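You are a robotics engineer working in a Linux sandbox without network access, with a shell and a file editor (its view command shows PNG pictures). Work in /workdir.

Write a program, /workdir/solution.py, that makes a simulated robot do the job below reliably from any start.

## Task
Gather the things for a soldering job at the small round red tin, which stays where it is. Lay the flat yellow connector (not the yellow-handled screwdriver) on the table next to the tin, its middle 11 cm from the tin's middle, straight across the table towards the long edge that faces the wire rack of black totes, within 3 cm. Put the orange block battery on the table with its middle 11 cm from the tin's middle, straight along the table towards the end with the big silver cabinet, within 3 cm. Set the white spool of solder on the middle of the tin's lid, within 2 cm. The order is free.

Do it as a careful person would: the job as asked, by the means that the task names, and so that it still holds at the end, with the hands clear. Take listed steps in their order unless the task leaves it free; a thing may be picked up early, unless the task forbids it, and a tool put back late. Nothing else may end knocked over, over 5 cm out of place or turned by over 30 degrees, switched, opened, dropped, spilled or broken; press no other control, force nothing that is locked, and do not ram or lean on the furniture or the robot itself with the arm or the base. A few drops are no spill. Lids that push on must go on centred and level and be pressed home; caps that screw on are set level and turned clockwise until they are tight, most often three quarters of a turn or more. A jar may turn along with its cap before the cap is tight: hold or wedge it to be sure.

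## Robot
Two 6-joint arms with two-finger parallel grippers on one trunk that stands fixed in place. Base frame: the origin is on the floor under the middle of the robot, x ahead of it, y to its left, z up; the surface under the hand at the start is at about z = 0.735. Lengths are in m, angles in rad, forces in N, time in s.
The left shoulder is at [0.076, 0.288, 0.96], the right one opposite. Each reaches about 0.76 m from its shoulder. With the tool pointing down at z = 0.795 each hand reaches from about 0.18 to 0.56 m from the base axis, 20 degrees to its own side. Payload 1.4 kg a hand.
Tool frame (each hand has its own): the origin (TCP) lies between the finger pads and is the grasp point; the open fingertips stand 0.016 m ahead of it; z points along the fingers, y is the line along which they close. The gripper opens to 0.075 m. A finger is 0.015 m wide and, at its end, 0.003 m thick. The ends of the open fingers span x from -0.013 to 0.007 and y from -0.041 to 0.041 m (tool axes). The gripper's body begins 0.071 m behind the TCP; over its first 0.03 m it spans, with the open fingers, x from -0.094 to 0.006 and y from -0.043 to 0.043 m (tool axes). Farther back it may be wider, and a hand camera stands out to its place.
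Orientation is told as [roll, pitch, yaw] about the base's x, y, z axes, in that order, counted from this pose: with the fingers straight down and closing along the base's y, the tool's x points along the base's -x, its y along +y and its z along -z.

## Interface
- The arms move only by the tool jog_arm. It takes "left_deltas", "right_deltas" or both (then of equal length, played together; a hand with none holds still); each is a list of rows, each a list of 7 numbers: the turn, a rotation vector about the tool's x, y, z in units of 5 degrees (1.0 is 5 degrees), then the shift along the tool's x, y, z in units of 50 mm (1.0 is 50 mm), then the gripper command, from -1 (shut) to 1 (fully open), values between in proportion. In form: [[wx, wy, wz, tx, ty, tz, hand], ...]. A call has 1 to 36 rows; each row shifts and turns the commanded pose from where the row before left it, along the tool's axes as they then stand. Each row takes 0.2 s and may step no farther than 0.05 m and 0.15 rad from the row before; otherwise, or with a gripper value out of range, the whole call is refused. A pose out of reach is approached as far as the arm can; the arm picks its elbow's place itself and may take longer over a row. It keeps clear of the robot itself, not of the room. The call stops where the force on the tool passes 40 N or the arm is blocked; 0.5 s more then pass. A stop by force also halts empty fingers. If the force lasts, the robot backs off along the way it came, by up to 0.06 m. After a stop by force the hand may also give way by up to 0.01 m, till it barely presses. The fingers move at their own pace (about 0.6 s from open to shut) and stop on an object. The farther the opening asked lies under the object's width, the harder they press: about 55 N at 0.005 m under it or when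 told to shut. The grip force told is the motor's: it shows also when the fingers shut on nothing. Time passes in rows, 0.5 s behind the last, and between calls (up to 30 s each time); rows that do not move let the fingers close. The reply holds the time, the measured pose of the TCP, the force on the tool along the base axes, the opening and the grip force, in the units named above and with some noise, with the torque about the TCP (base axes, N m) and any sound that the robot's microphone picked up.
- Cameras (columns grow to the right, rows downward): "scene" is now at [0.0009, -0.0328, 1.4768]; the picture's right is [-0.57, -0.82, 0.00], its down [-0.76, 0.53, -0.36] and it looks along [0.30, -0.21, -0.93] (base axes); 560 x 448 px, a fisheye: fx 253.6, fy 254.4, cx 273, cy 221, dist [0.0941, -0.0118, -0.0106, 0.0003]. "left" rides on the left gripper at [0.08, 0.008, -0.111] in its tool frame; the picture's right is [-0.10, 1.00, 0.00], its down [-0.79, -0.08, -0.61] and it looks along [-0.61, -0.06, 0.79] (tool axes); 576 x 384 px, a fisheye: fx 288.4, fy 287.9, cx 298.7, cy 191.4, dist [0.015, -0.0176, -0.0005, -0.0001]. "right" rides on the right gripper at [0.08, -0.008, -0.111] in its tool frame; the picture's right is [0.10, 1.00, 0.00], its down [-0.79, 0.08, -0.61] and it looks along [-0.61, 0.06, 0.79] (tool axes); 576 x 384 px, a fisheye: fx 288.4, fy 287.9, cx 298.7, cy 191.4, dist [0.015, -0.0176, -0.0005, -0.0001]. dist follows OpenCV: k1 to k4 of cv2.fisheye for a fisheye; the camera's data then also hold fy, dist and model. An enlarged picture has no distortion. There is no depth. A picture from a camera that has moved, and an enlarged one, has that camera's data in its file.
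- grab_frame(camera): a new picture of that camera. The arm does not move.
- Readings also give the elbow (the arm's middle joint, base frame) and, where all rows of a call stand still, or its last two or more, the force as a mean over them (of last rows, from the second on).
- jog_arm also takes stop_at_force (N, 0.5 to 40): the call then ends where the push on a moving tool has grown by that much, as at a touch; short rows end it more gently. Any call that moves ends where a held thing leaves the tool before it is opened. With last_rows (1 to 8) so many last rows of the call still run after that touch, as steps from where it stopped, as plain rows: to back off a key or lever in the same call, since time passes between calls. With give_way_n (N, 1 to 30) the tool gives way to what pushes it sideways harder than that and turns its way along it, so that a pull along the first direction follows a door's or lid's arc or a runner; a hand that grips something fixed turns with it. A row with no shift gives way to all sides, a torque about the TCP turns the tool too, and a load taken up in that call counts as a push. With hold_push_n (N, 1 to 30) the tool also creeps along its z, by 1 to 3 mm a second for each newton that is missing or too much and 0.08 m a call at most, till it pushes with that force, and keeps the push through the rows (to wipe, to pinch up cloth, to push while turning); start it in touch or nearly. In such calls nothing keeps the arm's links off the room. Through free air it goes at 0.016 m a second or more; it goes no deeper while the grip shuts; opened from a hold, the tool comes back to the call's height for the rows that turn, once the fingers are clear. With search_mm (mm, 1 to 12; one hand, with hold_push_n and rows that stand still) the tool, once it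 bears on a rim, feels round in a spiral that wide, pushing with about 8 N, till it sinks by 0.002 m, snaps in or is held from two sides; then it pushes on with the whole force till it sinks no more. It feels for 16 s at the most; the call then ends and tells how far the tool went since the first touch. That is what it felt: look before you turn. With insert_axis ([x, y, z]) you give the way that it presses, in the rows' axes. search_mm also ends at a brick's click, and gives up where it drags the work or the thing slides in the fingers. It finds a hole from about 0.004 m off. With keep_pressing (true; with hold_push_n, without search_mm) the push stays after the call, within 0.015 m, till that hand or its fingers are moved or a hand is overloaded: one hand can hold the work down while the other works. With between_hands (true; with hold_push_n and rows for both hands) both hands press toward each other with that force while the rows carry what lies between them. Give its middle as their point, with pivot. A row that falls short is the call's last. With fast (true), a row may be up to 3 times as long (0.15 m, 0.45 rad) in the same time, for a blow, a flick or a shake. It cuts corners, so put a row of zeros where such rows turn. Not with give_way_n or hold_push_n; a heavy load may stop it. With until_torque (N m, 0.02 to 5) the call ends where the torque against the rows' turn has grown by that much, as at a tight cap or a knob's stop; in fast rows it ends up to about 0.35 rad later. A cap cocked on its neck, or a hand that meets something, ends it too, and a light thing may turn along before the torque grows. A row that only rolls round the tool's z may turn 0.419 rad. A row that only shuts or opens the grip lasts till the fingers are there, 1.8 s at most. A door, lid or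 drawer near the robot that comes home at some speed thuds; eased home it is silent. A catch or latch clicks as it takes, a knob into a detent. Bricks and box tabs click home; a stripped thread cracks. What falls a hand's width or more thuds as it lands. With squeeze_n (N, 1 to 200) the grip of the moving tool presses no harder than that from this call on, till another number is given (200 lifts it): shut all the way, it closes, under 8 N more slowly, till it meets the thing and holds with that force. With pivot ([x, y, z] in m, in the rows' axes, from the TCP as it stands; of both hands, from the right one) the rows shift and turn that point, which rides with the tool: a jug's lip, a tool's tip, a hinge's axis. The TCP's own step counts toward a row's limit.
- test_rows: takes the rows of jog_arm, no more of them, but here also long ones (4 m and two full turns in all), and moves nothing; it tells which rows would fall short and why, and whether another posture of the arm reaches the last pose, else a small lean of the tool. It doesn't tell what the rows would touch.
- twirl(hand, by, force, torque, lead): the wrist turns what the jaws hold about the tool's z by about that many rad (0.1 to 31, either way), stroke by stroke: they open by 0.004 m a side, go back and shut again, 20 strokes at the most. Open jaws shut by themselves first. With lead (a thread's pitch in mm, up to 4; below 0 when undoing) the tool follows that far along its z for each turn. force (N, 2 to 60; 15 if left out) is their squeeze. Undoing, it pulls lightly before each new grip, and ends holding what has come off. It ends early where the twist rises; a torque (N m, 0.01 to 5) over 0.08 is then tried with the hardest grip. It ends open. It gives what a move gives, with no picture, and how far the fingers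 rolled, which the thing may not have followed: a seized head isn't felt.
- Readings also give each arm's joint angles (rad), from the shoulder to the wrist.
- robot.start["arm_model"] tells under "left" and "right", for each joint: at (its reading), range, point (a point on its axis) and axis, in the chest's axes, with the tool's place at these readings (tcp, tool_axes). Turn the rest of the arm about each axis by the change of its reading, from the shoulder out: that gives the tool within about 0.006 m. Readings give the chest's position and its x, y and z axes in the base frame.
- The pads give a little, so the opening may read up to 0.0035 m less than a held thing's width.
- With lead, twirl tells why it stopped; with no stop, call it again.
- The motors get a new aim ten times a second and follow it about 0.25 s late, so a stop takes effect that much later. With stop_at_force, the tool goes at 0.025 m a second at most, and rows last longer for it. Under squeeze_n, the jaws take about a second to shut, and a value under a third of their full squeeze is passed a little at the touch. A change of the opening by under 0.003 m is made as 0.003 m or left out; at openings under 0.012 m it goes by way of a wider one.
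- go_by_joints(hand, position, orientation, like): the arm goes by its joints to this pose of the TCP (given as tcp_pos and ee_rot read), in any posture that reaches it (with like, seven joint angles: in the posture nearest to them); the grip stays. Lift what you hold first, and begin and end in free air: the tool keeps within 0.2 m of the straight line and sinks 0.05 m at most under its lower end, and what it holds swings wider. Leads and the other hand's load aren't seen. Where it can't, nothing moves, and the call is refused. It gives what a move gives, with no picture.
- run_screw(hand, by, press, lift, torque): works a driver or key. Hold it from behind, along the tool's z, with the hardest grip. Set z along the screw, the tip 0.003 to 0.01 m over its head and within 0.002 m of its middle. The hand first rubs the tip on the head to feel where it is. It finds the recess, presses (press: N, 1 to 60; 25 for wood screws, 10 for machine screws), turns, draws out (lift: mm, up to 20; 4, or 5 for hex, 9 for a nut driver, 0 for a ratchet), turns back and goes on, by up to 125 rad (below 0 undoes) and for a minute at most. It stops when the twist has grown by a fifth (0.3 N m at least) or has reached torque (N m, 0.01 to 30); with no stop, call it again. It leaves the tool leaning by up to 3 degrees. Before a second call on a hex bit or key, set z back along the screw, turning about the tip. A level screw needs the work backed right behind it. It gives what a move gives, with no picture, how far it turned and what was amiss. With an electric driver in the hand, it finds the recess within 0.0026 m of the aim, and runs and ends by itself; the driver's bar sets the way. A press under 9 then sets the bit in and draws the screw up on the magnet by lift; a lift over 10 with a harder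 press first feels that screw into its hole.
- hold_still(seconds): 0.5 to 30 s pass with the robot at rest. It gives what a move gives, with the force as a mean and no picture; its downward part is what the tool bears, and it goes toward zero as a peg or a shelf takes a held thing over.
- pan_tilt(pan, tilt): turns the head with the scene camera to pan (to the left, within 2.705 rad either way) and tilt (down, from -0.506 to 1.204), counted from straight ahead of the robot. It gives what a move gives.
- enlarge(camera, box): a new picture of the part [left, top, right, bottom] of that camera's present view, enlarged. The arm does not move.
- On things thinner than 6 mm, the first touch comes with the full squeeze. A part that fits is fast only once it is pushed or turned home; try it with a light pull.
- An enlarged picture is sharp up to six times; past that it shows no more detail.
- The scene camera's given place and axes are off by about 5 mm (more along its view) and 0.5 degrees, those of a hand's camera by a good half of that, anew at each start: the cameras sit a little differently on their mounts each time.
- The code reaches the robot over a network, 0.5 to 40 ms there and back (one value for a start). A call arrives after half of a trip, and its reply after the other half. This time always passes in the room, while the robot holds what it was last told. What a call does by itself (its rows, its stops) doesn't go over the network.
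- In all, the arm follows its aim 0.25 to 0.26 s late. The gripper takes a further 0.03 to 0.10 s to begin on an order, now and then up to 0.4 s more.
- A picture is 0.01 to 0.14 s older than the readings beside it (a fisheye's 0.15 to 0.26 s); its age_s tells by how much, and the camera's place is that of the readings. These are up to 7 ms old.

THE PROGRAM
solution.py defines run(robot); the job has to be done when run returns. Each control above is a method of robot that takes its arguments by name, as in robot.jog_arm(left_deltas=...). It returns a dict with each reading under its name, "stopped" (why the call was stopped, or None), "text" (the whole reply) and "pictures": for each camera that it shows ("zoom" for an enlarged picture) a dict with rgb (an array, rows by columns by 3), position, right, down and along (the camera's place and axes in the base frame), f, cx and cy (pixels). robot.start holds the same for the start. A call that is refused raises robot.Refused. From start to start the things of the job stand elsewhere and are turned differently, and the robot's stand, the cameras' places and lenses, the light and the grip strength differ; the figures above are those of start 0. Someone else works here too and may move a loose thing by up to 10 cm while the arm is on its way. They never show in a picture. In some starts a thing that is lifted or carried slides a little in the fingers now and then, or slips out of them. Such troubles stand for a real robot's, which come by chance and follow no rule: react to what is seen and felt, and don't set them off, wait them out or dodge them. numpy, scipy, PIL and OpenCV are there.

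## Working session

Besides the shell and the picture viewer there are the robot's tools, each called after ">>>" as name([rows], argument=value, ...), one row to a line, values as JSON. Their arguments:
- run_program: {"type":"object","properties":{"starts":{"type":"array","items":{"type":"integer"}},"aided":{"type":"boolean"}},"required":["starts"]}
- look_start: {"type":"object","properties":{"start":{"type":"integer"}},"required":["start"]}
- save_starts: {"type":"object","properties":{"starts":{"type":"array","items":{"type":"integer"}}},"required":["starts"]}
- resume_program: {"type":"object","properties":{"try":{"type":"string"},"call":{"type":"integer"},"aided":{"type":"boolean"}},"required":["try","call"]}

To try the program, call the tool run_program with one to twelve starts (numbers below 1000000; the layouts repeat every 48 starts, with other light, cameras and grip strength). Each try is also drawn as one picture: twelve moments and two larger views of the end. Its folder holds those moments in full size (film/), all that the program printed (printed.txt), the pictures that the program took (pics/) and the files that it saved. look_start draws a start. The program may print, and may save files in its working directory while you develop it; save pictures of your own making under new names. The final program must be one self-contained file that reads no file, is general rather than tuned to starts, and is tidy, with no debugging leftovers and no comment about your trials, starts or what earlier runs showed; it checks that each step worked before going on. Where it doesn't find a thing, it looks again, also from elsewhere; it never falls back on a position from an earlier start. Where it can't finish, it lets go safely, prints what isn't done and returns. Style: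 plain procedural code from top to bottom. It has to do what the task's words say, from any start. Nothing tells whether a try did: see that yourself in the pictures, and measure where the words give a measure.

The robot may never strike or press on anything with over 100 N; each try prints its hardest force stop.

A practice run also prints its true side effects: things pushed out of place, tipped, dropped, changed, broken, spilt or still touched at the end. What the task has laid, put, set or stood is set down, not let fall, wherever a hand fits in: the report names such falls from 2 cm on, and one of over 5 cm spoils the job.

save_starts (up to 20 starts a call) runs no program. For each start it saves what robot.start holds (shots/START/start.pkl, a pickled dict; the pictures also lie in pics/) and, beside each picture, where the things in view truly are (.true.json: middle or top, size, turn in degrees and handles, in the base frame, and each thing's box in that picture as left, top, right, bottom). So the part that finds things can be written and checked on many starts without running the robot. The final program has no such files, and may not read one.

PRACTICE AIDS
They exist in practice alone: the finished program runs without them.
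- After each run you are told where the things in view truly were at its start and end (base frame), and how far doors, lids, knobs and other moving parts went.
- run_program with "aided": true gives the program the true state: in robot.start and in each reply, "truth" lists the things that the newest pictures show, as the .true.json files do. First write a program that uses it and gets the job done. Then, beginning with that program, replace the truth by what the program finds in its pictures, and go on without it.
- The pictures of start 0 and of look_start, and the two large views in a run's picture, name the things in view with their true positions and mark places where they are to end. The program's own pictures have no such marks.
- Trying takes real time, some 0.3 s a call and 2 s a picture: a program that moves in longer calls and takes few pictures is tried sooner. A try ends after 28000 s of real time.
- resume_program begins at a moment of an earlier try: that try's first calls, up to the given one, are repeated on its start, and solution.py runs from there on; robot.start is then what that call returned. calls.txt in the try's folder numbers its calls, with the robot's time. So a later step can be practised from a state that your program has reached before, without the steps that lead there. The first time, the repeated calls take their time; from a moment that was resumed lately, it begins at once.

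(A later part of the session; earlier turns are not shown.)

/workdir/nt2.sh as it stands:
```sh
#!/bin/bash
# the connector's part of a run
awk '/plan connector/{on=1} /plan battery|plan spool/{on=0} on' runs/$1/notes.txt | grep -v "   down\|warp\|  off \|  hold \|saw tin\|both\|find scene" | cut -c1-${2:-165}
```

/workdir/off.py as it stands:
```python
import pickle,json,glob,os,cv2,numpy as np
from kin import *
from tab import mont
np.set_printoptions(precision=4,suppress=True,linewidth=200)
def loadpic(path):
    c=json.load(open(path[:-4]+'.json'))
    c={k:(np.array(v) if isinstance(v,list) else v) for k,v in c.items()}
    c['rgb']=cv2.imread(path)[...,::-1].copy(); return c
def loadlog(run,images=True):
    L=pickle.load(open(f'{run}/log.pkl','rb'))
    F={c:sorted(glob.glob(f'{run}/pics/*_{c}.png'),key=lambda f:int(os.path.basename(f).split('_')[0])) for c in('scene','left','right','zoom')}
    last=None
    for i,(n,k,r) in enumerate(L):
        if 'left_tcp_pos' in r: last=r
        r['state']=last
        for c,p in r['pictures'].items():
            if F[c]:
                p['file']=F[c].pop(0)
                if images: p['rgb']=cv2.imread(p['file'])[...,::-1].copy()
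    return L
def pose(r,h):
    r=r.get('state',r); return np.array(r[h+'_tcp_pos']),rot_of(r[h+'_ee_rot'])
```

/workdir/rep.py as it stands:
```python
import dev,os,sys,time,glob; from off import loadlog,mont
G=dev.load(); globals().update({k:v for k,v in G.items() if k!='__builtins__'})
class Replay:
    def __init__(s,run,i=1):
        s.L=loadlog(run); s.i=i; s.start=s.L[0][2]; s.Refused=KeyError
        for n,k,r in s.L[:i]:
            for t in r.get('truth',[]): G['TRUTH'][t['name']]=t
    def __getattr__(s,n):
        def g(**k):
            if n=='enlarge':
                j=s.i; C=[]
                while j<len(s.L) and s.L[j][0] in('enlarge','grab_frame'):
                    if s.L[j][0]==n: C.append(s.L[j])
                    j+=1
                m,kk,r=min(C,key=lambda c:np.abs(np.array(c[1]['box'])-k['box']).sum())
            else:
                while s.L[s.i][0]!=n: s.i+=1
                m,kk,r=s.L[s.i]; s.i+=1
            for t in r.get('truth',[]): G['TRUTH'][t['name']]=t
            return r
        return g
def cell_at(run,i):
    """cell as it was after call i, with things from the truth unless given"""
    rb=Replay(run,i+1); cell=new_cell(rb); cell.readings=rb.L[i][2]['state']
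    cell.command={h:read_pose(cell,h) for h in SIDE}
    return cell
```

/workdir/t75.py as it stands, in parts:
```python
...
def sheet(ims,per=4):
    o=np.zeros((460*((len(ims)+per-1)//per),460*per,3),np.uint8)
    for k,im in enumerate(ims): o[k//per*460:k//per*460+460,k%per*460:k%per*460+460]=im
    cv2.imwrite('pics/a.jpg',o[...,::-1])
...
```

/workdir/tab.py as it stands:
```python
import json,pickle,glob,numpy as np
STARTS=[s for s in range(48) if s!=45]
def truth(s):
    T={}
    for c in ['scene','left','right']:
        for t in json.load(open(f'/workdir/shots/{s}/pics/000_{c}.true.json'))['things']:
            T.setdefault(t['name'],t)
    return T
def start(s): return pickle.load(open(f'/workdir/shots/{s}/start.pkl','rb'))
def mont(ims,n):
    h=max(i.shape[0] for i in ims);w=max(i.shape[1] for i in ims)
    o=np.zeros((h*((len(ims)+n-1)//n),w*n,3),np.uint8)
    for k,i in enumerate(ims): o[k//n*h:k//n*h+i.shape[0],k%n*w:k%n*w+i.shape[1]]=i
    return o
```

>>> run_program(starts=[342,390,438,340,364,388])

```text
start 342: the program ran to its end; ended at 826 s after 491 calls; force stops 0; side effects: none; picture: runs/066_start342/film.png
truly, at the start (base frame, m): thermocouple connector middle [0.713, -0.055, 0.746], turned -104.0 degrees; work table top [0.59, -0.2, 0.735], turned -90.0 degrees; block battery middle [0.372, 0.074, 0.759], turned 117.0 degrees; solder spool middle [0.214, -0.178, 0.75], turned 102.0 degrees; flux tin lid middle [0.41, -0.1, 0.788], turned -90.0 degrees; flux tin middle [0.41, -0.1, 0.763], turned -90.0 degrees; rubber grommet middle [0.379, 0.275, 0.738], turned -90.0 degrees; motor connector middle [0.525, -0.314, 0.745], turned -90.0 degrees; splice connector middle [0.325, 0.32, 0.74], turned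 -70.0 degrees; data plug middle [0.526, 0.235, 0.739], turned -90.0 degrees; power adapter middle [0.606, 0.052, 0.749], turned 60.0 degrees; usb cable middle [0.461, 0.325, 0.737]; stepper motor middle [0.63, -0.055, 0.764], turned -80.0 degrees; usb plug middle [0.658, 0.11, 0.738], turned -80.0 degrees
truly, at the end (base frame, m): thermocouple connector middle [0.517, -0.1, 0.746], turned 8.0 degrees; work table top [0.59, -0.2, 0.735], turned -90.0 degrees; block battery middle [0.413, -0.209, 0.759], turned 121.0 degrees; solder spool middle [0.411, -0.099, 0.81], turned 48.0 degrees; flux tin lid middle [0.41, -0.1, 0.788], turned -90.0 degrees; blower rotor middle [0.225, 0.442, 1.144], turned to 0.0 degrees (shut 0.0, open 360.0)
truly, parts that move: blower rotor turns from 0 (shut) to 360 (open) degrees: 0 at the start, 0 to 0 on the way, 0 at the end; laptop lid turns from 0 (shut) to 135 (open) degrees: 107 at the start, 107 to 107 on the way, 107 at the end; carton lid turns from 0 (shut) to 150 (open) degrees: -0 at the start, -0 to -0 on the way, -0 at the end
Setback: the right hand did not follow.
Setback: the right hand did not follow.
Setback: the connector is not in the fingers.
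Setback: stopped in row 10 (right hand): the held thing left the tool; the commanded pose is now the measured one.
The connector, the battery and the spool are in place.

start 390: the program ran to its end; ended at 445 s after 281 calls; force stops 0; side effects: none; picture: runs/066_start390/film.png
truly, at the start (base frame, m): thermocouple connector middle [0.713, -0.055, 0.746], turned -104.0 degrees; work table top [0.59, -0.2, 0.735], turned -90.0 degrees; block battery middle [0.372, 0.074, 0.759], turned 117.0 degrees; solder spool middle [0.214, -0.178, 0.75], turned 102.0 degrees; flux tin lid middle [0.41, -0.1, 0.788], turned -90.0 degrees; flux tin middle [0.41, -0.1, 0.763], turned -90.0 degrees; rubber grommet middle [0.379, 0.275, 0.738], turned -90.0 degrees; splice connector middle [0.325, 0.32, 0.74], turned -70.0 degrees; data plug middle [0.526, 0.235, 0.739], turned -90.0 degrees; motor connector middle [0.525, -0.314, 0.745], turned -90.0 degrees; power adapter middle [0.605, 0.052, 0.749], turned 60.0 degrees; usb cable middle [0.46, 0.325, 0.737]; stepper motor middle [0.63, -0.055, 0.764], turned -80.0 degrees; usb plug middle [0.658, 0.111, 0.738], turned -80.0 degrees; laptop lid middle [0.408, 0.467, 0.871], turned to 107.0 degrees (shut 0.0, open 135.0); blower rotor middle [0.225, 0.442, 1.144], turned to 0.0 degrees (shut 0.0, open 360.0)
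truly, at the end (base frame, m): thermocouple connector middle [0.539, -0.094, 0.746], turned -31.0 degrees; work table top [0.59, -0.2, 0.735], turned -90.0 degrees; block battery middle [0.416, -0.21, 0.759], turned 121.0 degrees; solder spool middle [0.412, -0.1, 0.81], turned 98.0 degrees; flux tin lid middle [0.41, -0.1, 0.788], turned -90.0 degrees; blower rotor middle [0.225, 0.442, 1.144], turned to 0.0 degrees (shut 0.0, open 360.0)
truly, parts that move: laptop lid turns from 0 (shut) to 135 (open) degrees: 107 at the start, 107 to 107 on the way, 107 at the end; blower rotor turns from 0 (shut) to 360 (open) degrees: 0 at the start, 0 to 0 on the way, 0 at the end; carton lid turns from 0 (shut) to 150 (open) degrees: -0 at the start, -0 to -0 on the way, -0 at the end
Setback: stopped in row 12 (right hand): the held thing left the tool; the commanded pose is now the measured one.
The connector, the battery and the spool are in place.

start 438: the program ran to its end; ended at 731 s after 431 calls; force stops 0; side effects: none; picture: runs/066_start438/film.png
truly, at the start (base frame, m): thermocouple connector middle [0.713, -0.055, 0.746], turned -104.0 degrees; work table top [0.59, -0.2, 0.735], turned -90.0 degrees; block battery middle [0.372, 0.074, 0.759], turned 117.0 degrees; solder spool middle [0.214, -0.178, 0.75], turned 102.0 degrees; flux tin lid middle [0.41, -0.1, 0.788], turned -90.0 degrees; flux tin middle [0.41, -0.1, 0.763], turned -90.0 degrees; motor connector middle [0.525, -0.314, 0.745], turned -90.0 degrees; rubber grommet middle [0.379, 0.275, 0.738], turned -90.0 degrees; splice connector middle [0.325, 0.32, 0.74], turned -70.0 degrees; data plug middle [0.526, 0.235, 0.739], turned -90.0 degrees; power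 adapter middle [0.606, 0.052, 0.749], turned 60.0 degrees; stepper motor middle [0.63, -0.055, 0.764], turned -80.0 degrees; usb cable middle [0.461, 0.325, 0.737]; usb plug middle [0.658, 0.11, 0.738], turned -80.0 degrees; laptop lid middle [0.408, 0.467, 0.871], turned to 107.0 degrees (shut 0.0, open 135.0)
truly, at the end (base frame, m): thermocouple connector middle [0.52, -0.098, 0.746], turned 21.0 degrees; work table top [0.59, -0.2, 0.735], turned -90.0 degrees; block battery middle [0.414, -0.21, 0.759], turned 121.0 degrees; solder spool middle [0.412, -0.093, 0.81], turned 61.0 degrees; flux tin lid middle [0.41, -0.1, 0.788], turned -90.0 degrees; blower rotor middle [0.225, 0.442, 1.144], turned to 0.0 degrees (shut 0.0, open 360.0)
truly, parts that move: laptop lid turns from 0 (shut) to 135 (open) degrees: 107 at the start, 107 to 107 on the way, 107 at the end; blower rotor turns from 0 (shut) to 360 (open) degrees: 0 at the start, 0 to 0 on the way, 0 at the end; carton lid turns from 0 (shut) to 150 (open) degrees: -0 at the start, -0 to -0 on the way, -0 at the end
Setback: the fingers did not shut on the connector alone.
Setback: the fingers did not shut on the connector alone.
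Setback: the connector is not where it was.
The connector, the battery and the spool are in place.

start 340: the program ran to its end; ended at 376 s after 232 calls; force stops 0; side effects: none; picture: runs/066_start340/film.png
truly, at the start (base frame, m): thermocouple connector middle [0.72, -0.038, 0.746], turned -104.0 degrees; work table top [0.59, -0.2, 0.735], turned -90.0 degrees; block battery middle [0.378, 0.054, 0.759], turned -69.0 degrees; solder spool middle [0.31, -0.133, 0.75], turned -164.0 degrees; flux tin lid middle [0.41, -0.1, 0.788], turned -90.0 degrees; flux tin middle [0.41, -0.1, 0.763], turned -90.0 degrees; motor connector middle [0.525, -0.314, 0.745], turned -90.0 degrees; rubber grommet middle [0.379, 0.275, 0.738], turned -90.0 degrees; splice connector middle [0.325, 0.32, 0.74], turned -70.0 degrees; data plug middle [0.526, 0.235, 0.739], turned -90.0 degrees; stepper motor middle [0.63, -0.055, 0.764], turned -80.0 degrees; power adapter middle [0.606, 0.052, 0.749], turned 60.0 degrees; usb cable middle [0.461, 0.325, 0.737]; screwdriver middle [0.639, -0.403, 0.747], turned -160.0 degrees; usb plug middle [0.658, 0.11, 0.738], turned -80.0 degrees; laptop lid middle [0.408, 0.467, 0.871], turned to 107.0 degrees (shut 0.0, open 135.0)
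truly, at the end (base frame, m): thermocouple connector middle [0.531, -0.094, 0.746], turned -21.0 degrees; work table top [0.59, -0.2, 0.735], turned -90.0 degrees; block battery middle [0.412, -0.209, 0.759], turned -70.0 degrees; solder spool middle [0.414, -0.1, 0.81], turned -164.0 degrees; flux tin lid middle [0.41, -0.1, 0.788], turned -90.0 degrees; blower rotor middle [0.225, 0.442, 1.144], turned to 0.0 degrees (shut 0.0, open 360.0)
truly, parts that move: laptop lid turns from 0 (shut) to 135 (open) degrees: 107 at the start, 107 to 107 on the way, 107 at the end; blower rotor turns from 0 (shut) to 360 (open) degrees: 0 at the start, 0 to 0 on the way, 0 at the end; carton lid turns from 0 (shut) to 150 (open) degrees: -0 at the start, -0 to -0 on the way, -0 at the end
The connector, the battery and the spool are in place.

start 364: the program ran to its end; ended at 389 s after 233 calls; force stops 0; side effects: none; picture: runs/066_start364/film.png
truly, at the start (base frame, m): thermocouple connector middle [0.712, -0.041, 0.746], turned -104.0 degrees; work table top [0.59, -0.2, 0.735], turned -90.0 degrees; block battery middle [0.494, 0.051, 0.759], turned 32.0 degrees; solder spool middle [0.274, -0.194, 0.75], turned 74.0 degrees; flux tin lid middle [0.41, -0.1, 0.788], turned -90.0 degrees; motor connector middle [0.525, -0.314, 0.745], turned -90.0 degrees; flux tin middle [0.41, -0.1, 0.763], turned -90.0 degrees; rubber grommet middle [0.379, 0.275, 0.738], turned -90.0 degrees; splice connector middle [0.325, 0.32, 0.74], turned -70.0 degrees; screwdriver middle [0.639, -0.403, 0.747], turned -160.0 degrees; data plug middle [0.526, 0.235, 0.739], turned -90.0 degrees; stepper motor middle [0.63, -0.055, 0.764], turned -80.0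 degrees; usb cable middle [0.461, 0.325, 0.737]; power adapter middle [0.606, 0.052, 0.749], turned 60.0 degrees; carton lid middle [0.624, -0.552, 0.77], turned to -0.0 degrees (shut 0.0, open 150.0); small carton middle [0.638, -0.552, 0.753], turned -90.0 degrees
truly, at the end (base frame, m): thermocouple connector middle [0.535, -0.089, 0.746], turned -22.0 degrees; work table top [0.59, -0.2, 0.735], turned -90.0 degrees; block battery middle [0.414, -0.211, 0.759], turned 30.0 degrees; solder spool middle [0.414, -0.104, 0.81], turned 71.0 degrees; flux tin lid middle [0.41, -0.1, 0.788], turned -90.0 degrees; blower rotor middle [0.225, 0.442, 1.144], turned to 0.0 degrees (shut 0.0, open 360.0)
truly, parts that move: carton lid turns from 0 (shut) to 150 (open) degrees: -0 at the start, -0 to -0 on the way, -0 at the end; blower rotor turns from 0 (shut) to 360 (open) degrees: 0 at the start, 0 to 0 on the way, 0 at the end; laptop lid turns from 0 (shut) to 135 (open) degrees: 107 at the start, 107 to 107 on the way, 107 at the end
The connector, the battery and the spool are in place.

start 388: the program ran to its end; ended at 540 s after 326 calls; force stops 0; side effects: none; picture: runs/066_start388/film.png
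truly, at the start (base frame, m): thermocouple connector middle [0.72, -0.038, 0.746], turned -104.0 degrees; work table top [0.59, -0.2, 0.735], turned -90.0 degrees; block battery middle [0.378, 0.054, 0.759], turned -69.0 degrees; solder spool middle [0.31, -0.133, 0.75], turned -164.0 degrees; flux tin lid middle [0.41, -0.1, 0.788], turned -90.0 degrees; flux tin middle [0.41, -0.1, 0.763], turned -90.0 degrees; rubber grommet middle [0.379, 0.275, 0.738], turned -90.0 degrees; splice connector middle [0.325, 0.32, 0.74], turned -70.0 degrees; data plug middle [0.526, 0.235, 0.739], turned -90.0 degrees; power adapter middle [0.606, 0.052, 0.749], turned 60.0 degrees; usb cable middle [0.461, 0.325, 0.737]; motor connector middle [0.525, -0.314, 0.745], turned -90.0 degrees; stepper motor middle [0.63, -0.055, 0.764], turned -80.0 degrees; usb plug middle [0.658, 0.11, 0.738], turned -80.0 degrees; laptop lid middle [0.408, 0.467, 0.871], turned to 107.0 degrees (shut 0.0, open 135.0); blower rotor middle [0.225, 0.442, 1.144], turned to 0.0 degrees (shut 0.0, open 360.0)
truly, at the end (base frame, m): thermocouple connector middle [0.521, -0.084, 0.746], turned -28.0 degrees; work table top [0.59, -0.2, 0.735], turned -90.0 degrees; block battery middle [0.413, -0.209, 0.748], turned 110.0 degrees; solder spool middle [0.416, -0.103, 0.81], turned -168.0 degrees; flux tin lid middle [0.41, -0.1, 0.788], turned -90.0 degrees; blower rotor middle [0.225, 0.442, 1.144], turned to 0.0 degrees (shut 0.0, open 360.0)
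truly, parts that move: laptop lid turns from 0 (shut) to 135 (open) degrees: 107 at the start, 107 to 107 on the way, 107 at the end; blower rotor turns from 0 (shut) to 360 (open) degrees: 0 at the start, 0 to 0 on the way, 0 at the end; carton lid turns from 0 (shut) to 150 (open) degrees: -0 at the start, -0 to -0 on the way, -0 at the end
Setback: stopped in row 5 (right hand): the held thing left the tool; the commanded pose is now the measured one.
Setback: stopped in row 4 (right hand): the held thing left the tool; the commanded pose is now the measured one.
The connector, the battery and the spool are in place.
```

```bash
cd /workdir && for r in 066_start342 066_start438; do echo == $r; ./nt2.sh $r 160 | grep -v "   ease" | cut -c1-160; done
```

```text
== 066_start342
[42] plan connector right cost 5.5 (place 0.7) [687.9 -50.2 756.5] head -2 tilt 46 bank 14 pad [0.  0.  8.6] open 54 gaps [13.5 21.8 22.9] spare 12 -> [ 507.  -
[113] plan connector right cost 5.8 (place 0.6) [683.1 -51.3 757. ] head 4 tilt 45 bank 14 pad [-4.6 -1.5  9. ] open 57 gaps [14.6 19.1 27. ] spare 12 -> [ 502.
[116]   saw connector (0.46, 'colour', array([-9.6,  8.2, 17. ,  2.8, -2.5,  1.6,  2. , -1.7,  0.4]))
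[116]   saw connector (0.4, 'colour', array([-9. ,  8.5, 16.9,  2.6, -2.4,  1.7,  1.9, -1.7,  0.5]))
[116]   error [-9.6  8.2 17. ] [ 2.8 -2.5  1.6] True
[116] plan connector right cost 8.1 (place 0.9) [679.5 -51.5 756.8] head -1 tilt 48 bank 14 pad [-10.1  -2.1   9.1] open 58 gaps [ 9.1 17.4 19.7] spare 7 -> [ 4
[119]   saw connector (0.54, 'colour', array([-2.1, -1.9, -0.4,  0.2, -0.5, -0.3,  0.4,  0.4,  0.2]))
[119]   saw connector (0.55, 'colour', array([-2.1, -1.9, -0.4,  0.2, -0.5, -0.3,  0.4,  0.4,  0.2]))
[119]   error [-11.7   6.2  16.6] [ 3.  -3.1  1.4] True
[122]   saw connector (0.21, 'colour', array([-9.7,  0.2,  4.4,  0.5,  0.4, -0.1,  2. ,  0.6, -0.1]))
[122]   saw connector (0.24, 'colour', array([-9.7,  0.2,  4.4,  0.5,  0.4, -0.1,  2. ,  0.6, -0.1]))
[122]   unseen connector hidden
[127]   unseen connector hidden
[127] plan connector right cost 9.0 (place 0.9) [685.3 -52.5 756.2] head 5 tilt 51 bank 14 pad [-4.6 -1.5  8.9] open 57 gaps [ 9.5 13.9 12. ] spare 7 -> [ 502. 
[134]   saw connector
[134]   unseen connector hidden
[137]   lowered [ 3.1  0.8 -2.5] height -4.0766001685454967e-14 spare 7.004011561093981 [1.8 0.8 1.8]
[138]   grip 0.0257 56.0
[141]   held at [688.2 -53.7 756.9] yaw -13   0.4
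[141]   placing 1.22 [504.6 -99.7 756.9] head 18 tilt 48 bank 14
[143]   unseen tin hidden
[145]   held at [510.9 -98.  831.6] yaw 1   0.4
[145]   placing 1.11 [504.6 -99.7 756.9] head 18 tilt 48 bank 14
[150] STOP right None [-2.3 -0.8  4.7] [-22.3  -8.6 -29.7]
[151] SETBACK the right hand did not follow
[191] plan connector right cost 7.8 (place 2.0) [677.6 -62.9 754.1] head 22 tilt 45 bank 0 pad [-12.4  -5.5   6. ] open 65 gaps [27.4 44.  29.5] spare 13 -> [49
[194]   saw connector (0.84, 'colour', array([-20.6,   9.1,   9.3,   2.9,  -5.9,   1.4,   4.3,  -0.8,   2.3]))
[194]   saw connector (0.84, 'colour', array([-20.6,   9.1,   9.3,   2.9,  -5.9,   1.4,   4.3,  -0.8,   2.3]))
[194]   error [-20.6   9.1   9.3] [ 2.9 -5.9  1.4] True
[194] plan connector right cost 12.7 (place 3.2) [680.1 -62.8 756.2] head 19 tilt 57 bank -7 pad [-13.9  -4.5   9.8] open 63 gaps [17.9 38.5  0. ] spare 12 -> [
[197]   saw connector (1.0, 'colour', array([ 0.4, -1.4,  0.6,  0.4,  0. , -0.2,  0.1,  0.3, -0.2]))
[197]   error [-20.2   7.7  10. ] [ 3.3 -5.9  1.1] True
[200]   saw connector (0.97, 'colour', array([-12.8,  -2.9,   7.6,   0.9,  -0.5,   0.1,   2.6,   0.3,  -0.5]))
[200]   error [-32.9   4.8  17.6] [ 4.1 -6.4  1.2] True
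[200] plan connector right cost 19.5 (place 4.5) [673.5 -65.  760. ] head 18 tilt 58 bank 0 pad [-23.2  -7.5  13.8] open 69 gaps [16.2 32.6  0. ] spare 8 -> [48
[205]   saw connector (0.88, 'colour', array([-1.8,  1.1,  2.8, -0.2, -0.1,  0.2,  0.4, -0.1, -0.4]))
[205]   error [-34.7   5.9  20.4] [ 4.  -6.5  1.3] True
[213]   lowered [1.8 0.5 0.7] height 0.0 spare 6.150612967500746 [2.1 1.5 1.3]
[214]   grip 0.025 56.4
[217]   held at [697.  -66.9 753.3] yaw -0   0.4
[217]   placing 4.24 [485.4 -88.6 770.2] head -2 tilt 51 bank 0
[219]   unseen tin hidden
[221]   held at [519.8 -95.5 826.8] yaw -1   0.71
[221]   placing 4.6 [479.9 -80.6 775.7] head -20 tilt 50 bank -0
[232] STOP right None [2.4 0.  5.9] [-30.6  -4.7 -33.7]
[233] SETBACK the right hand did not follow
[276] plan connector right cost 7.3 (place 2.5) [686.3 -65.2 753.7] head 22 tilt 48 bank 0 pad [-10.7  -1.1   6. ] open 56 gaps [34.  42.4 21.8] spare 16 -> [ 5
[279]   saw connector (0.83, 'colour', array([-20.2,   8.2,  11. ,   3.4,  -5.8,   1.7,   4.5,   0.3,   2.3]))
[279]   saw connector (0.83, 'colour', array([-20.2,   8.2,  11. ,   3.4,  -5.8,   1.7,   4.5,   0.3,   2.3]))
[279]   error [-20.2   8.2  11. ] [ 3.4 -5.8  1.7] True
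[279] plan connector right cost 13.0 (place 2.7) [686.  -67.8 756.2] head 25 tilt 57 bank -7 pad [-16.1  -1.7   9.8] open 46 gaps [20.3 30.   0. ] spare 10 -> [
[282]   saw connector (1.0, 'colour', array([-0.7,  0.1,  0.1,  0. , -0.1,  0.1,  0.1, -0.1, -0.1]))
[282]   error [-20.9   8.3  11.1] [ 3.4 -5.8  1.8] True
[285]   saw connector (0.98, 'colour', array([-10.4,  -1.1,   7.6,   0. ,   0.4,   0.2,   2.3,   0.2,  -0.2]))
[285]   error [-31.3   7.3  18.7] [ 3.5 -5.4  2. ] True
[285] plan connector right cost 17.9 (place 4.5) [683.5 -69.9 760. ] head 24 tilt 59 bank 0 pad [-21.4  -2.3  13.8] open 59 gaps [22.4 29.3  0. ] spare 6 -> [48
[289]   saw connector (0.98, 'colour', array([-3.5, -1. ,  3.8, -0.4,  0.5, -0. ,  0.8,  0.4,  0.1]))
[289]   error [-34.8   6.3  22.5] [ 3.1 -4.9  2. ] True
[294]   lowered [ -0.8  -0.3 -15.2] height 0.0 spare 2.8007992494710754 [ 7.8  2.4 -3.4]
[295]   grip 0.0 39.8
[295] SETBACK the connector is not in the fingers
[296] STOP right stopped in row 8 (right hand): the arm was blocked; the commanded pose is now the measured one [-14.3  -5.1   2. ] [ -6.   -2.  -21.3]
[318] plan connector right cost 9.1 (place 1.9) [681.7 -67.1 754.1] head 22 tilt 45 bank 0 pad [-16.1  -1.7   6. ] open 46 gaps [32.8 43.6 29.5] spare 11 -> [ 5
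[321]   saw connector (0.82, 'colour', array([-20.4,   6. ,   9. ,   3.4,  -6.3,   1.6,   4.7,  -1.7,   2.2]))
[321]   saw connector (0.82, 'colour', array([-20.4,   6. ,   9. ,   3.4,  -6.3,   1.6,   4.7,  -1.7,   2.2]))
[321]   error [-20.4   6.    9. ] [ 3.4 -6.3  1.6] True
[321] plan connector right cost 15.9 (place 3.4) [686.5 -69.8 756.2] head 24 tilt 57 bank -7 pad [-16.1  -1.7   9.8] open 57 gaps [17.2 33.2  0. ] spare 7 -> [ 
[324]   saw connector (1.0, 'colour', array([-0.2,  1. ,  1. , -0.1,  0.3,  0. ,  0.3,  0.1, -0.1]))
[324]   error [-20.6   7.   10. ] [ 3.4 -6.   1.6] True
[328]   saw connector (0.98, 'colour', array([-9.3, -0.4,  9.2,  0.1,  0.5,  0.2,  1.9,  0.1, -0.3]))
[328]   error [-29.9   6.6  19.2] [ 3.5 -5.5  1.7] True
[328] plan connector right cost 19.5 (place 3.6) [678.9 -73.8 756.2] head 24 tilt 57 bank -7 pad [-26.8  -2.8   9.8] open 60 gaps [12. 25.  0.] spare 9 -> [ 521
[332]   saw connector (0.98, 'colour', array([ 0.1, -0. ,  2.3, -0.4,  0.6,  0. ,  0.1,  0.2, -0. ]))
[332]   error [-29.7   6.6  21.5] [ 3.  -4.9  1.8] True
[334]   lowered [ 1.1  0.2 -2.7] height 1.1102230246251565e-13 spare 10.801722672750369 [-1.7 -0.5  3.2]
[335]   grip 0.025 56.1
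[338]   held at [710.8 -66.9 756.7] yaw 20   0.72
[338]   placing 4.64 [ 516.  -133.2  766.8] head 103 tilt 49 bank -2
[339] STOP right stopped in row 10 (right hand): the held thing left the tool; the commanded pose is now the measured one [-1.  -0.9  0.3] [-181.7  -56.3   34.1
[340] SETBACK stopped in row 10 (right hand): the held thing left the tool; the commanded pose is now the measured one
[362] plan connector left cost 10.1 (place 2.7) [612.  -63.4 757.3] head -15 tilt 42 bank -14 pad [-10.7   1.1   8.9] open 56 gaps [ 6.9 10.3 34.4] spare 13 -> 
[434] plan connector right cost 10.5 (place 4.1) [628.  -68.5 755.3] head -9 tilt 36 bank 0 pad [5.5 0.  6. ] open 54 gaps [19.7 30.  52.4] spare 12 -> [512.5 -
[437]   saw connector (0.31, 'colour', array([-4.5, 12.2, 13.2,  3.2, -1.3,  1.3,  1.6, -1.9,  1.7]))
[437]   saw connector (0.46, 'colour', array([-4.5, 12.2, 13.2,  3.2, -1.3,  1.3,  1.6, -1.9,  1.7]))
[437]   error [-4.5 12.2 13.2] [ 3.2 -1.3  1.3] True
[437] plan connector right cost 10.3 (place 2.7) [624.1 -69.  754.9] head -14 tilt 39 bank 0 pad [0. 0. 6.] open 54 gaps [13.4 22.1 44.9] spare 12 -> [ 512.6 -1
[440]   saw connector (0.27, 'colour', array([-10.1,  -2. ,   1.7,   0.5,   0.8,   0. ,   2.4,   1.3,  -0.2]))
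[440]   saw connector (0.38, 'colour', array([-10.1,  -2. ,   1.7,   0.5,   0.8,   0. ,   2.4,   1.3,  -0.2]))
[440]   unseen connector hidden
[445]   saw connector (0.51, 'colour', array([-4.5, -0.4,  0. ,  0.3,  0. ,  0. ,  1. ,  0.1, -0.1]))
[445]   saw connector (0.57, 'colour', array([-4.5, -0.4,  0. ,  0.3,  0. ,  0. ,  1. ,  0.1, -0.1]))
[445]   error [-9.  11.8 13.2] [ 3.5 -1.3  1.3] True
[445] plan connector right cost 10.8 (place 3.9) [630.4 -70.4 754.9] head -8 tilt 39 bank 0 pad [5.6 0.  6. ] open 54 gaps [18.7 29.6 44.9] spare 9 -> [512.7 -9
[454]   saw connector
[454]   unseen connector hidden
[457]   lowered [ 2.8  1.5 -0.9] height 4.34180282743879 spare 9.066486733262158 [-2.4 -1.6  2.3]
[458]   grip 0.0254 55.4
[461]   held at [627.3 -71.2 766.3] yaw -8   0.4
[461]   placing 4.45 [513.6 -96.3 754. ] head 70 tilt 40 bank 1
[464]   unseen tin hidden
[466]   held at [519.9 -81.6 855.9] yaw 71   0.7
[466]   placing 1.71 [ 512.6 -114.2  758.1] head 99 tilt 41 bank 0
[481]   touch [ 2.6  2.6 11. ]
== 066_start438
[42] plan connector right cost 5.7 (place 0.7) [693.4 -52.9 756.5] head -2 tilt 48 bank 14 pad [5.  1.1 8.9] open 56 gaps [13.4 23.2 19.4] spare 12 -> [ 510.1 -
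[113] plan connector right cost 5.7 (place 0.8) [683.1 -52.4 756.9] head -2 tilt 45 bank 14 pad [-5.  -1.1  8.9] open 56 gaps [13.1 19.4 26.9] spare 13 -> [ 500
[116]   saw connector (0.75, 'colour', array([-9.8,  3.8, 14.3,  2.2, -2. ,  0.9,  2. , -0.7,  0.2]))
[116]   saw connector (0.49, 'colour', array([-9. ,  4.1, 14.3,  2. , -1.8,  0.9,  1.9, -0.8,  0.3]))
[116]   error [-9.8  3.8 14.3] [ 2.2 -2.   0.9] True
[116] plan connector right cost 7.7 (place 0.8) [685.4 -54.4 756.4] head 4 tilt 50 bank 14 pad [-4.6 -1.5  8.9] open 57 gaps [11.  17.7 15.8] spare 8 -> [ 500.5
[119]   saw connector (0.52, 'colour', array([-4.4, -2.2,  1.3,  0.2, -0.1, -0.1,  1. ,  0.5, -0.5]))
[119]   saw connector (0.55, 'colour', array([-4.4, -2.2,  1.3,  0.2, -0.1, -0.1,  1. ,  0.5, -0.5]))
[119]   error [-14.2   1.6  15.6] [ 2.4 -2.1  0.8] True
[122]   saw connector (0.28, 'colour', array([-9.9, -1.9,  4. ,  0.7,  0.7, -0. ,  2.1,  0.4,  0.2]))
[122]   saw connector (0.31, 'colour', array([-9.9, -1.9,  4. ,  0.7,  0.7, -0. ,  2.1,  0.4,  0.2]))
[122]   unseen connector hidden
[126]   unseen connector hidden
[126] plan connector right cost 9.2 (place 1.1) [681.5 -54.1 756.8] head 4 tilt 50 bank 14 pad [-9.3 -3.   9.3] open 60 gaps [10.2 17.2 16.1] spare 6 -> [ 495.9
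[132]   saw connector
[132]   unseen connector hidden
[134]   lowered [ 0.1  0.4 -3.7] height 3.903127820947816e-14 spare 6.44909548928696 [3.3 1.4 0.5]
[135]   grip 0.0314 55.8
[136] SETBACK the fingers did not shut on the connector alone
[158] plan connector right cost 7.2 (place 0.8) [689.8 -56.8 756.5] head -3 tilt 46 bank 14 pad [0.  0.  8.6] open 54 gaps [14.1 20.1 22.9] spare 12 -> [ 505.1 
[161]   saw connector (0.67, 'colour', array([-10.2,   3.6,  14.4,   2.4,  -1.8,   0.8,   2.1,  -0.7,   0.5]))
[161]   saw connector (0.5, 'colour', array([-9.4,  4.3, 14.8,  2. , -1.6,  0.8,  1.9, -0.9,  0.6]))
[161]   error [-10.2   3.6  14.4] [ 2.4 -1.8  0.8] True
[161] plan connector right cost 10.0 (place 0.9) [686.5 -57.3 756.2] head -3 tilt 50 bank 14 pad [-5.4 -0.6  8.7] open 55 gaps [ 8.8 17.8 15.5] spare 7 -> [ 499
[164]   saw connector (0.11, 'colour', array([-0.7, -2.4, -1.4,  0.3,  0.3, -0.2,  0.4,  0.7,  0.8]))
[164]   saw connector (0.13, 'colour', array([-0.7, -2.4, -1.4,  0.3,  0.3, -0.2,  0.4,  0.7,  0.8]))
[164]   unseen connector hidden
[168]   unseen connector hidden
[168] plan connector right cost 9.6 (place 0.9) [686.5 -57.3 756.2] head -3 tilt 50 bank 14 pad [-5.4 -0.6  8.7] open 55 gaps [ 8.8 17.8 15.5] spare 7 -> [ 499.
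[174]   saw connector
[174]   unseen connector hidden
[176]   lowered [ 0.1 -0.3 -4.2] height 1.214306433183765e-14 spare 7.299380615585216 [-1.3 -0.1  1.9]
[177]   grip 0.0314 56.3
[178] SETBACK the fingers did not shut on the connector alone
[200] plan connector right cost 7.5 (place 1.2) [696.1 -60.7 753.3] head 7 tilt 51 bank 0 pad [5.  1.1 6. ] open 56 gaps [14.3 18.4 14.1] spare 11 -> [ 509.7 -1
[203]   saw connector (0.45, 'colour', array([-9.4,  3.6, 15.3,  2.4, -1.4,  0.7,  2. , -0.7,  0.6]))
[203]   saw connector (0.38, 'colour', array([-9.4,  3.6, 15.3,  2.4, -1.4,  0.7,  2. , -0.7,  0.6]))
[203]   unseen connector in sight
[205]   saw connector (0.45, 'colour', array([-9.9,  3.5, 14.8,  2.4, -1.6,  0.6,  2.1, -0.9,  0.6]))
[205]   saw connector (0.4, 'colour', array([-9.9,  3.5, 14.8,  2.4, -1.6,  0.6,  2.1, -0.9,  0.6]))
[205]   error [-9.9  3.5 14.8] [ 2.4 -1.6  0.6] True
[205] plan connector right cost 10.3 (place 0.9) [682.9 -64.2 756.8] head 8 tilt 48 bank 14 pad [-10.1  -2.1   9.1] open 58 gaps [12.8 16.5 19.7] spare 10 -> [ 
[208]   saw connector (0.59, 'colour', array([-1.9, -2.1, -0. ,  0.2, -0.6, -0.2,  0.4,  0.4, -0.4]))
[208]   saw connector (0.59, 'colour', array([-1.9, -2.1, -0. ,  0.2, -0.6, -0.2,  0.4,  0.4, -0.4]))
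[208]   error [-11.8   1.4  14.8] [ 2.5 -2.2  0.5] True
[212]   saw connector (0.3, 'colour', array([-10.3,  -2.2,   4.3,   0.4,   0.8,   0.1,   2.1,   0.5,  -0.6]))
[212]   saw connector (0.34, 'colour', array([-10.3,  -2.2,   4.3,   0.4,   0.8,   0.1,   2.1,   0.5,  -0.6]))
[212]   unseen connector in sight
[214]   saw connector (0.3, 'colour', array([-10.2,  -2.5,   4. ,   0.5,   0.8,   0.1,   2.1,   0.4,  -0.5]))
[214]   saw connector (0.34, 'colour', array([-10.2,  -2.5,   4. ,   0.5,   0.8,   0.1,   2.1,   0.4,  -0.5]))
[214]   unseen connector in sight
[214] SETBACK the connector is not where it was
[236] plan connector right cost 9.3 (place 0.8) [695.7 -61.4 753.5] head 13 tilt 50 bank 0 pad [4.6 1.5 6. ] open 57 gaps [12.  17.3 17.9] spare 10 -> [ 510.6 -
[239]   saw connector (0.45, 'colour', array([-9.1,  4. , 14.8,  1.9, -1.6,  0.8,  1.9, -0.8,  0.4]))
[239]   saw connector (0.47, 'colour', array([-9.1,  4. , 14.8,  1.9, -1.6,  0.8,  1.9, -0.8,  0.4]))
[239]   error [-9.1  4.  14.8] [ 1.9 -1.6  0.8] True
[239] plan connector right cost 13.1 (place 1.4) [697.7 -62.  752.9] head 8 tilt 54 bank 7 pad [5.  1.1 6. ] open 56 gaps [11.5 18.   3.2] spare 9 -> [ 510.7 -1
[242]   saw connector (0.56, 'colour', array([-4. , -1. ,  1.1,  0.6, -0.2, -0. ,  0.8,  0.8,  0. ]))
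[242]   saw connector (0.59, 'colour', array([-4. , -1. ,  1.1,  0.6, -0.2, -0. ,  0.8,  0.8,  0. ]))
[242]   error [-13.    3.   15.9] [ 2.6 -1.8  0.8] True
[245]   saw connector (0.3, 'colour', array([-10.5,  -2.9,   4.6,   0.3,   1.2,   0.1,   2.2,   0.6,  -0.4]))
[245]   saw connector (0.3, 'colour', array([-10.5,  -2.9,   4.6,   0.3,   1.2,   0.1,   2.2,   0.6,  -0.4]))
[245]   unseen connector hidden
[249]   unseen connector hidden
[249] plan connector right cost 14.0 (place 1.6) [698.5 -61.1 754. ] head 8 tilt 56 bank 7 pad [5.  1.1 7.3] open 56 gaps [10.8 18.2  0. ] spare 7 -> [ 510.7 -1
[256]   saw connector
[256]   unseen connector hidden
[258]   lowered [-2.  -0.5 -2.8] height 0.0 spare 7.224616186928379 [-3.2 -2.4  2.1]
[259]   grip 0.0249 55.6
[262]   held at [693.2 -62.8 758. ] yaw -4   0.4
[262]   placing 1.92 [ 510.3 -103.8  754.1] head 62 tilt 51 bank 7
[264]   unseen tin hidden
[266]   held at [509.8 -98.7 860.9] yaw 50   0.4
[266]   placing 1.48 [ 510.3 -103.8  754.1] head 62 tilt 51 bank 7
[278]   touch [ 5.5  2.9 13.8]
[301] plan connector left cost 3.8 (place 0.7) [528.1 -59.7 758.4] head -112 tilt 27 bank 14 pad [5.4 0.6 8.1] open 55 gaps [27.5 20.5 60.8] spare 18 -> [509.5 
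[305]   saw connector (0.92, 'colour', array([-6.8,  5.1, -2.3,  3.8,  1.1, -0.7,  1.4, -1.1,  0.8]))
[306]   error [-6.   8.5 -3.2] [ 3.1  0.5 -1.8] True
[306] plan connector left cost 4.1 (place 0.7) [530.  -60.  758.4] head -112 tilt 27 bank 14 pad [5.4 0.6 8.1] open 55 gaps [27.1 18.7 60.8] spare 18 -> [509.5 
[309]   saw connector (0.91, 'colour', array([-1.8, -0.6, -2.6,  1.1, -0.3,  0.1,  0.9,  0.4, -0.7]))
[310]   error [-9.1  7.8 -6. ] [ 3.5  0.1 -1.4] True
[314]   saw connector (0.89, 'colour', array([-0.5, -0. ,  0.1,  0.4, -0. , -0. ,  0.1,  0. , -0. ]))
[315]   error [-10.1   7.8  -6. ] [ 3.7  0.  -1.3] True
[319]   lowered [ 2.  -1.1  2.6] height 1.1275702593849246e-14 spare 13.568220302774936 [ 4.3 -2.5  4.2]
[320]   grip 0.0253 56.0
[323]   held at [524.8 -71.2 761.8] yaw 68   0.59
[323]   placing 0.92 [505.  -87.8 759.3] head -70 tilt 31 bank 2
[326]   error [-7.4  9.2 -6.8] [ 3.4 -0.2 -1.3] True
[328]   held at [513.1 -96.1 800.2] yaw 110   0.67
[328]   placing 0.6 [505.6 -87.2 759.5] head -70 tilt 31 bank 1
[348]   touch [ 2.  -3.  -0.7]
```

View /workdir/runs/066_start438/film.png

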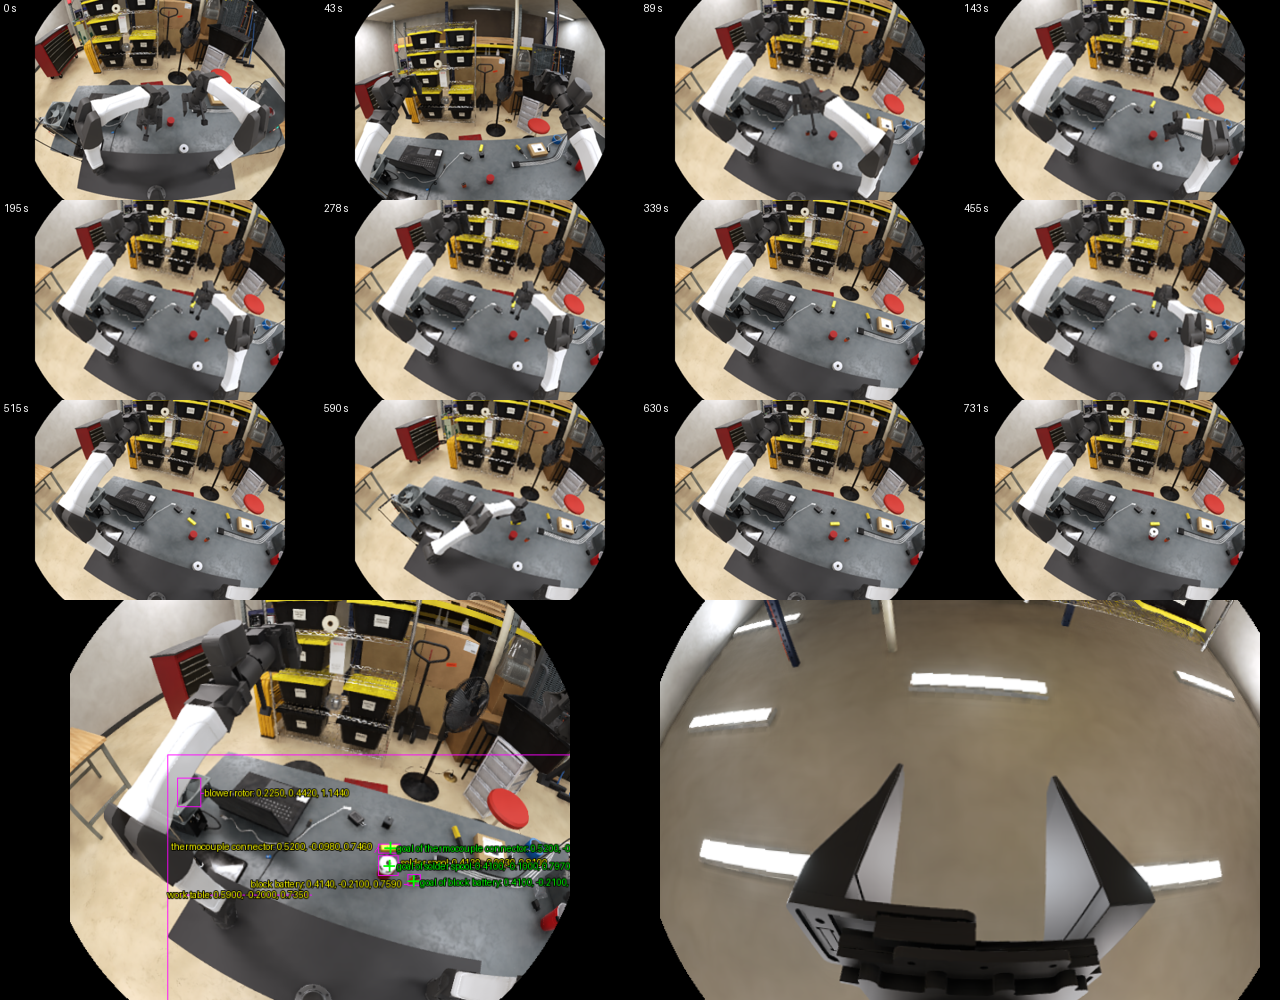

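```bash
cd /workdir && python - <<'E'
from off import *
import cv2,numpy as np
ims=[]
for run,ids in (('066_start342',[133,140,144,216,220]),('066_start438',[255,261,265])):
    L=loadlog('runs/'+run)
    for i in ids:
        n,k,r=L[i]
        for c,p in r['pictures'].items():
            if 'rgb' in p:
                im=cv2.resize(p['rgb'],(460,460)); cv2.putText(im,f'{run[-3:]} {i} {n}',(5,20),0,.6,(255,255,0),2); ims.append(im)
    # last head picture, cropped
    i=[i for i,(n,k,r) in enumerate(L) if n=='enlarge' and k['camera']=='scene']
    for j in (i[-3],):
        im=cv2.resize(L[j][2]['pictures']['zoom']['rgb'],(460,460)); cv2.putText(im,f'{run[-3:]} {j} end',(5,20),0,.6,(255,255,0),2); ims.append(im)
from t75 import sheet
sheet(ims)
E
```

```text
(no output)
```

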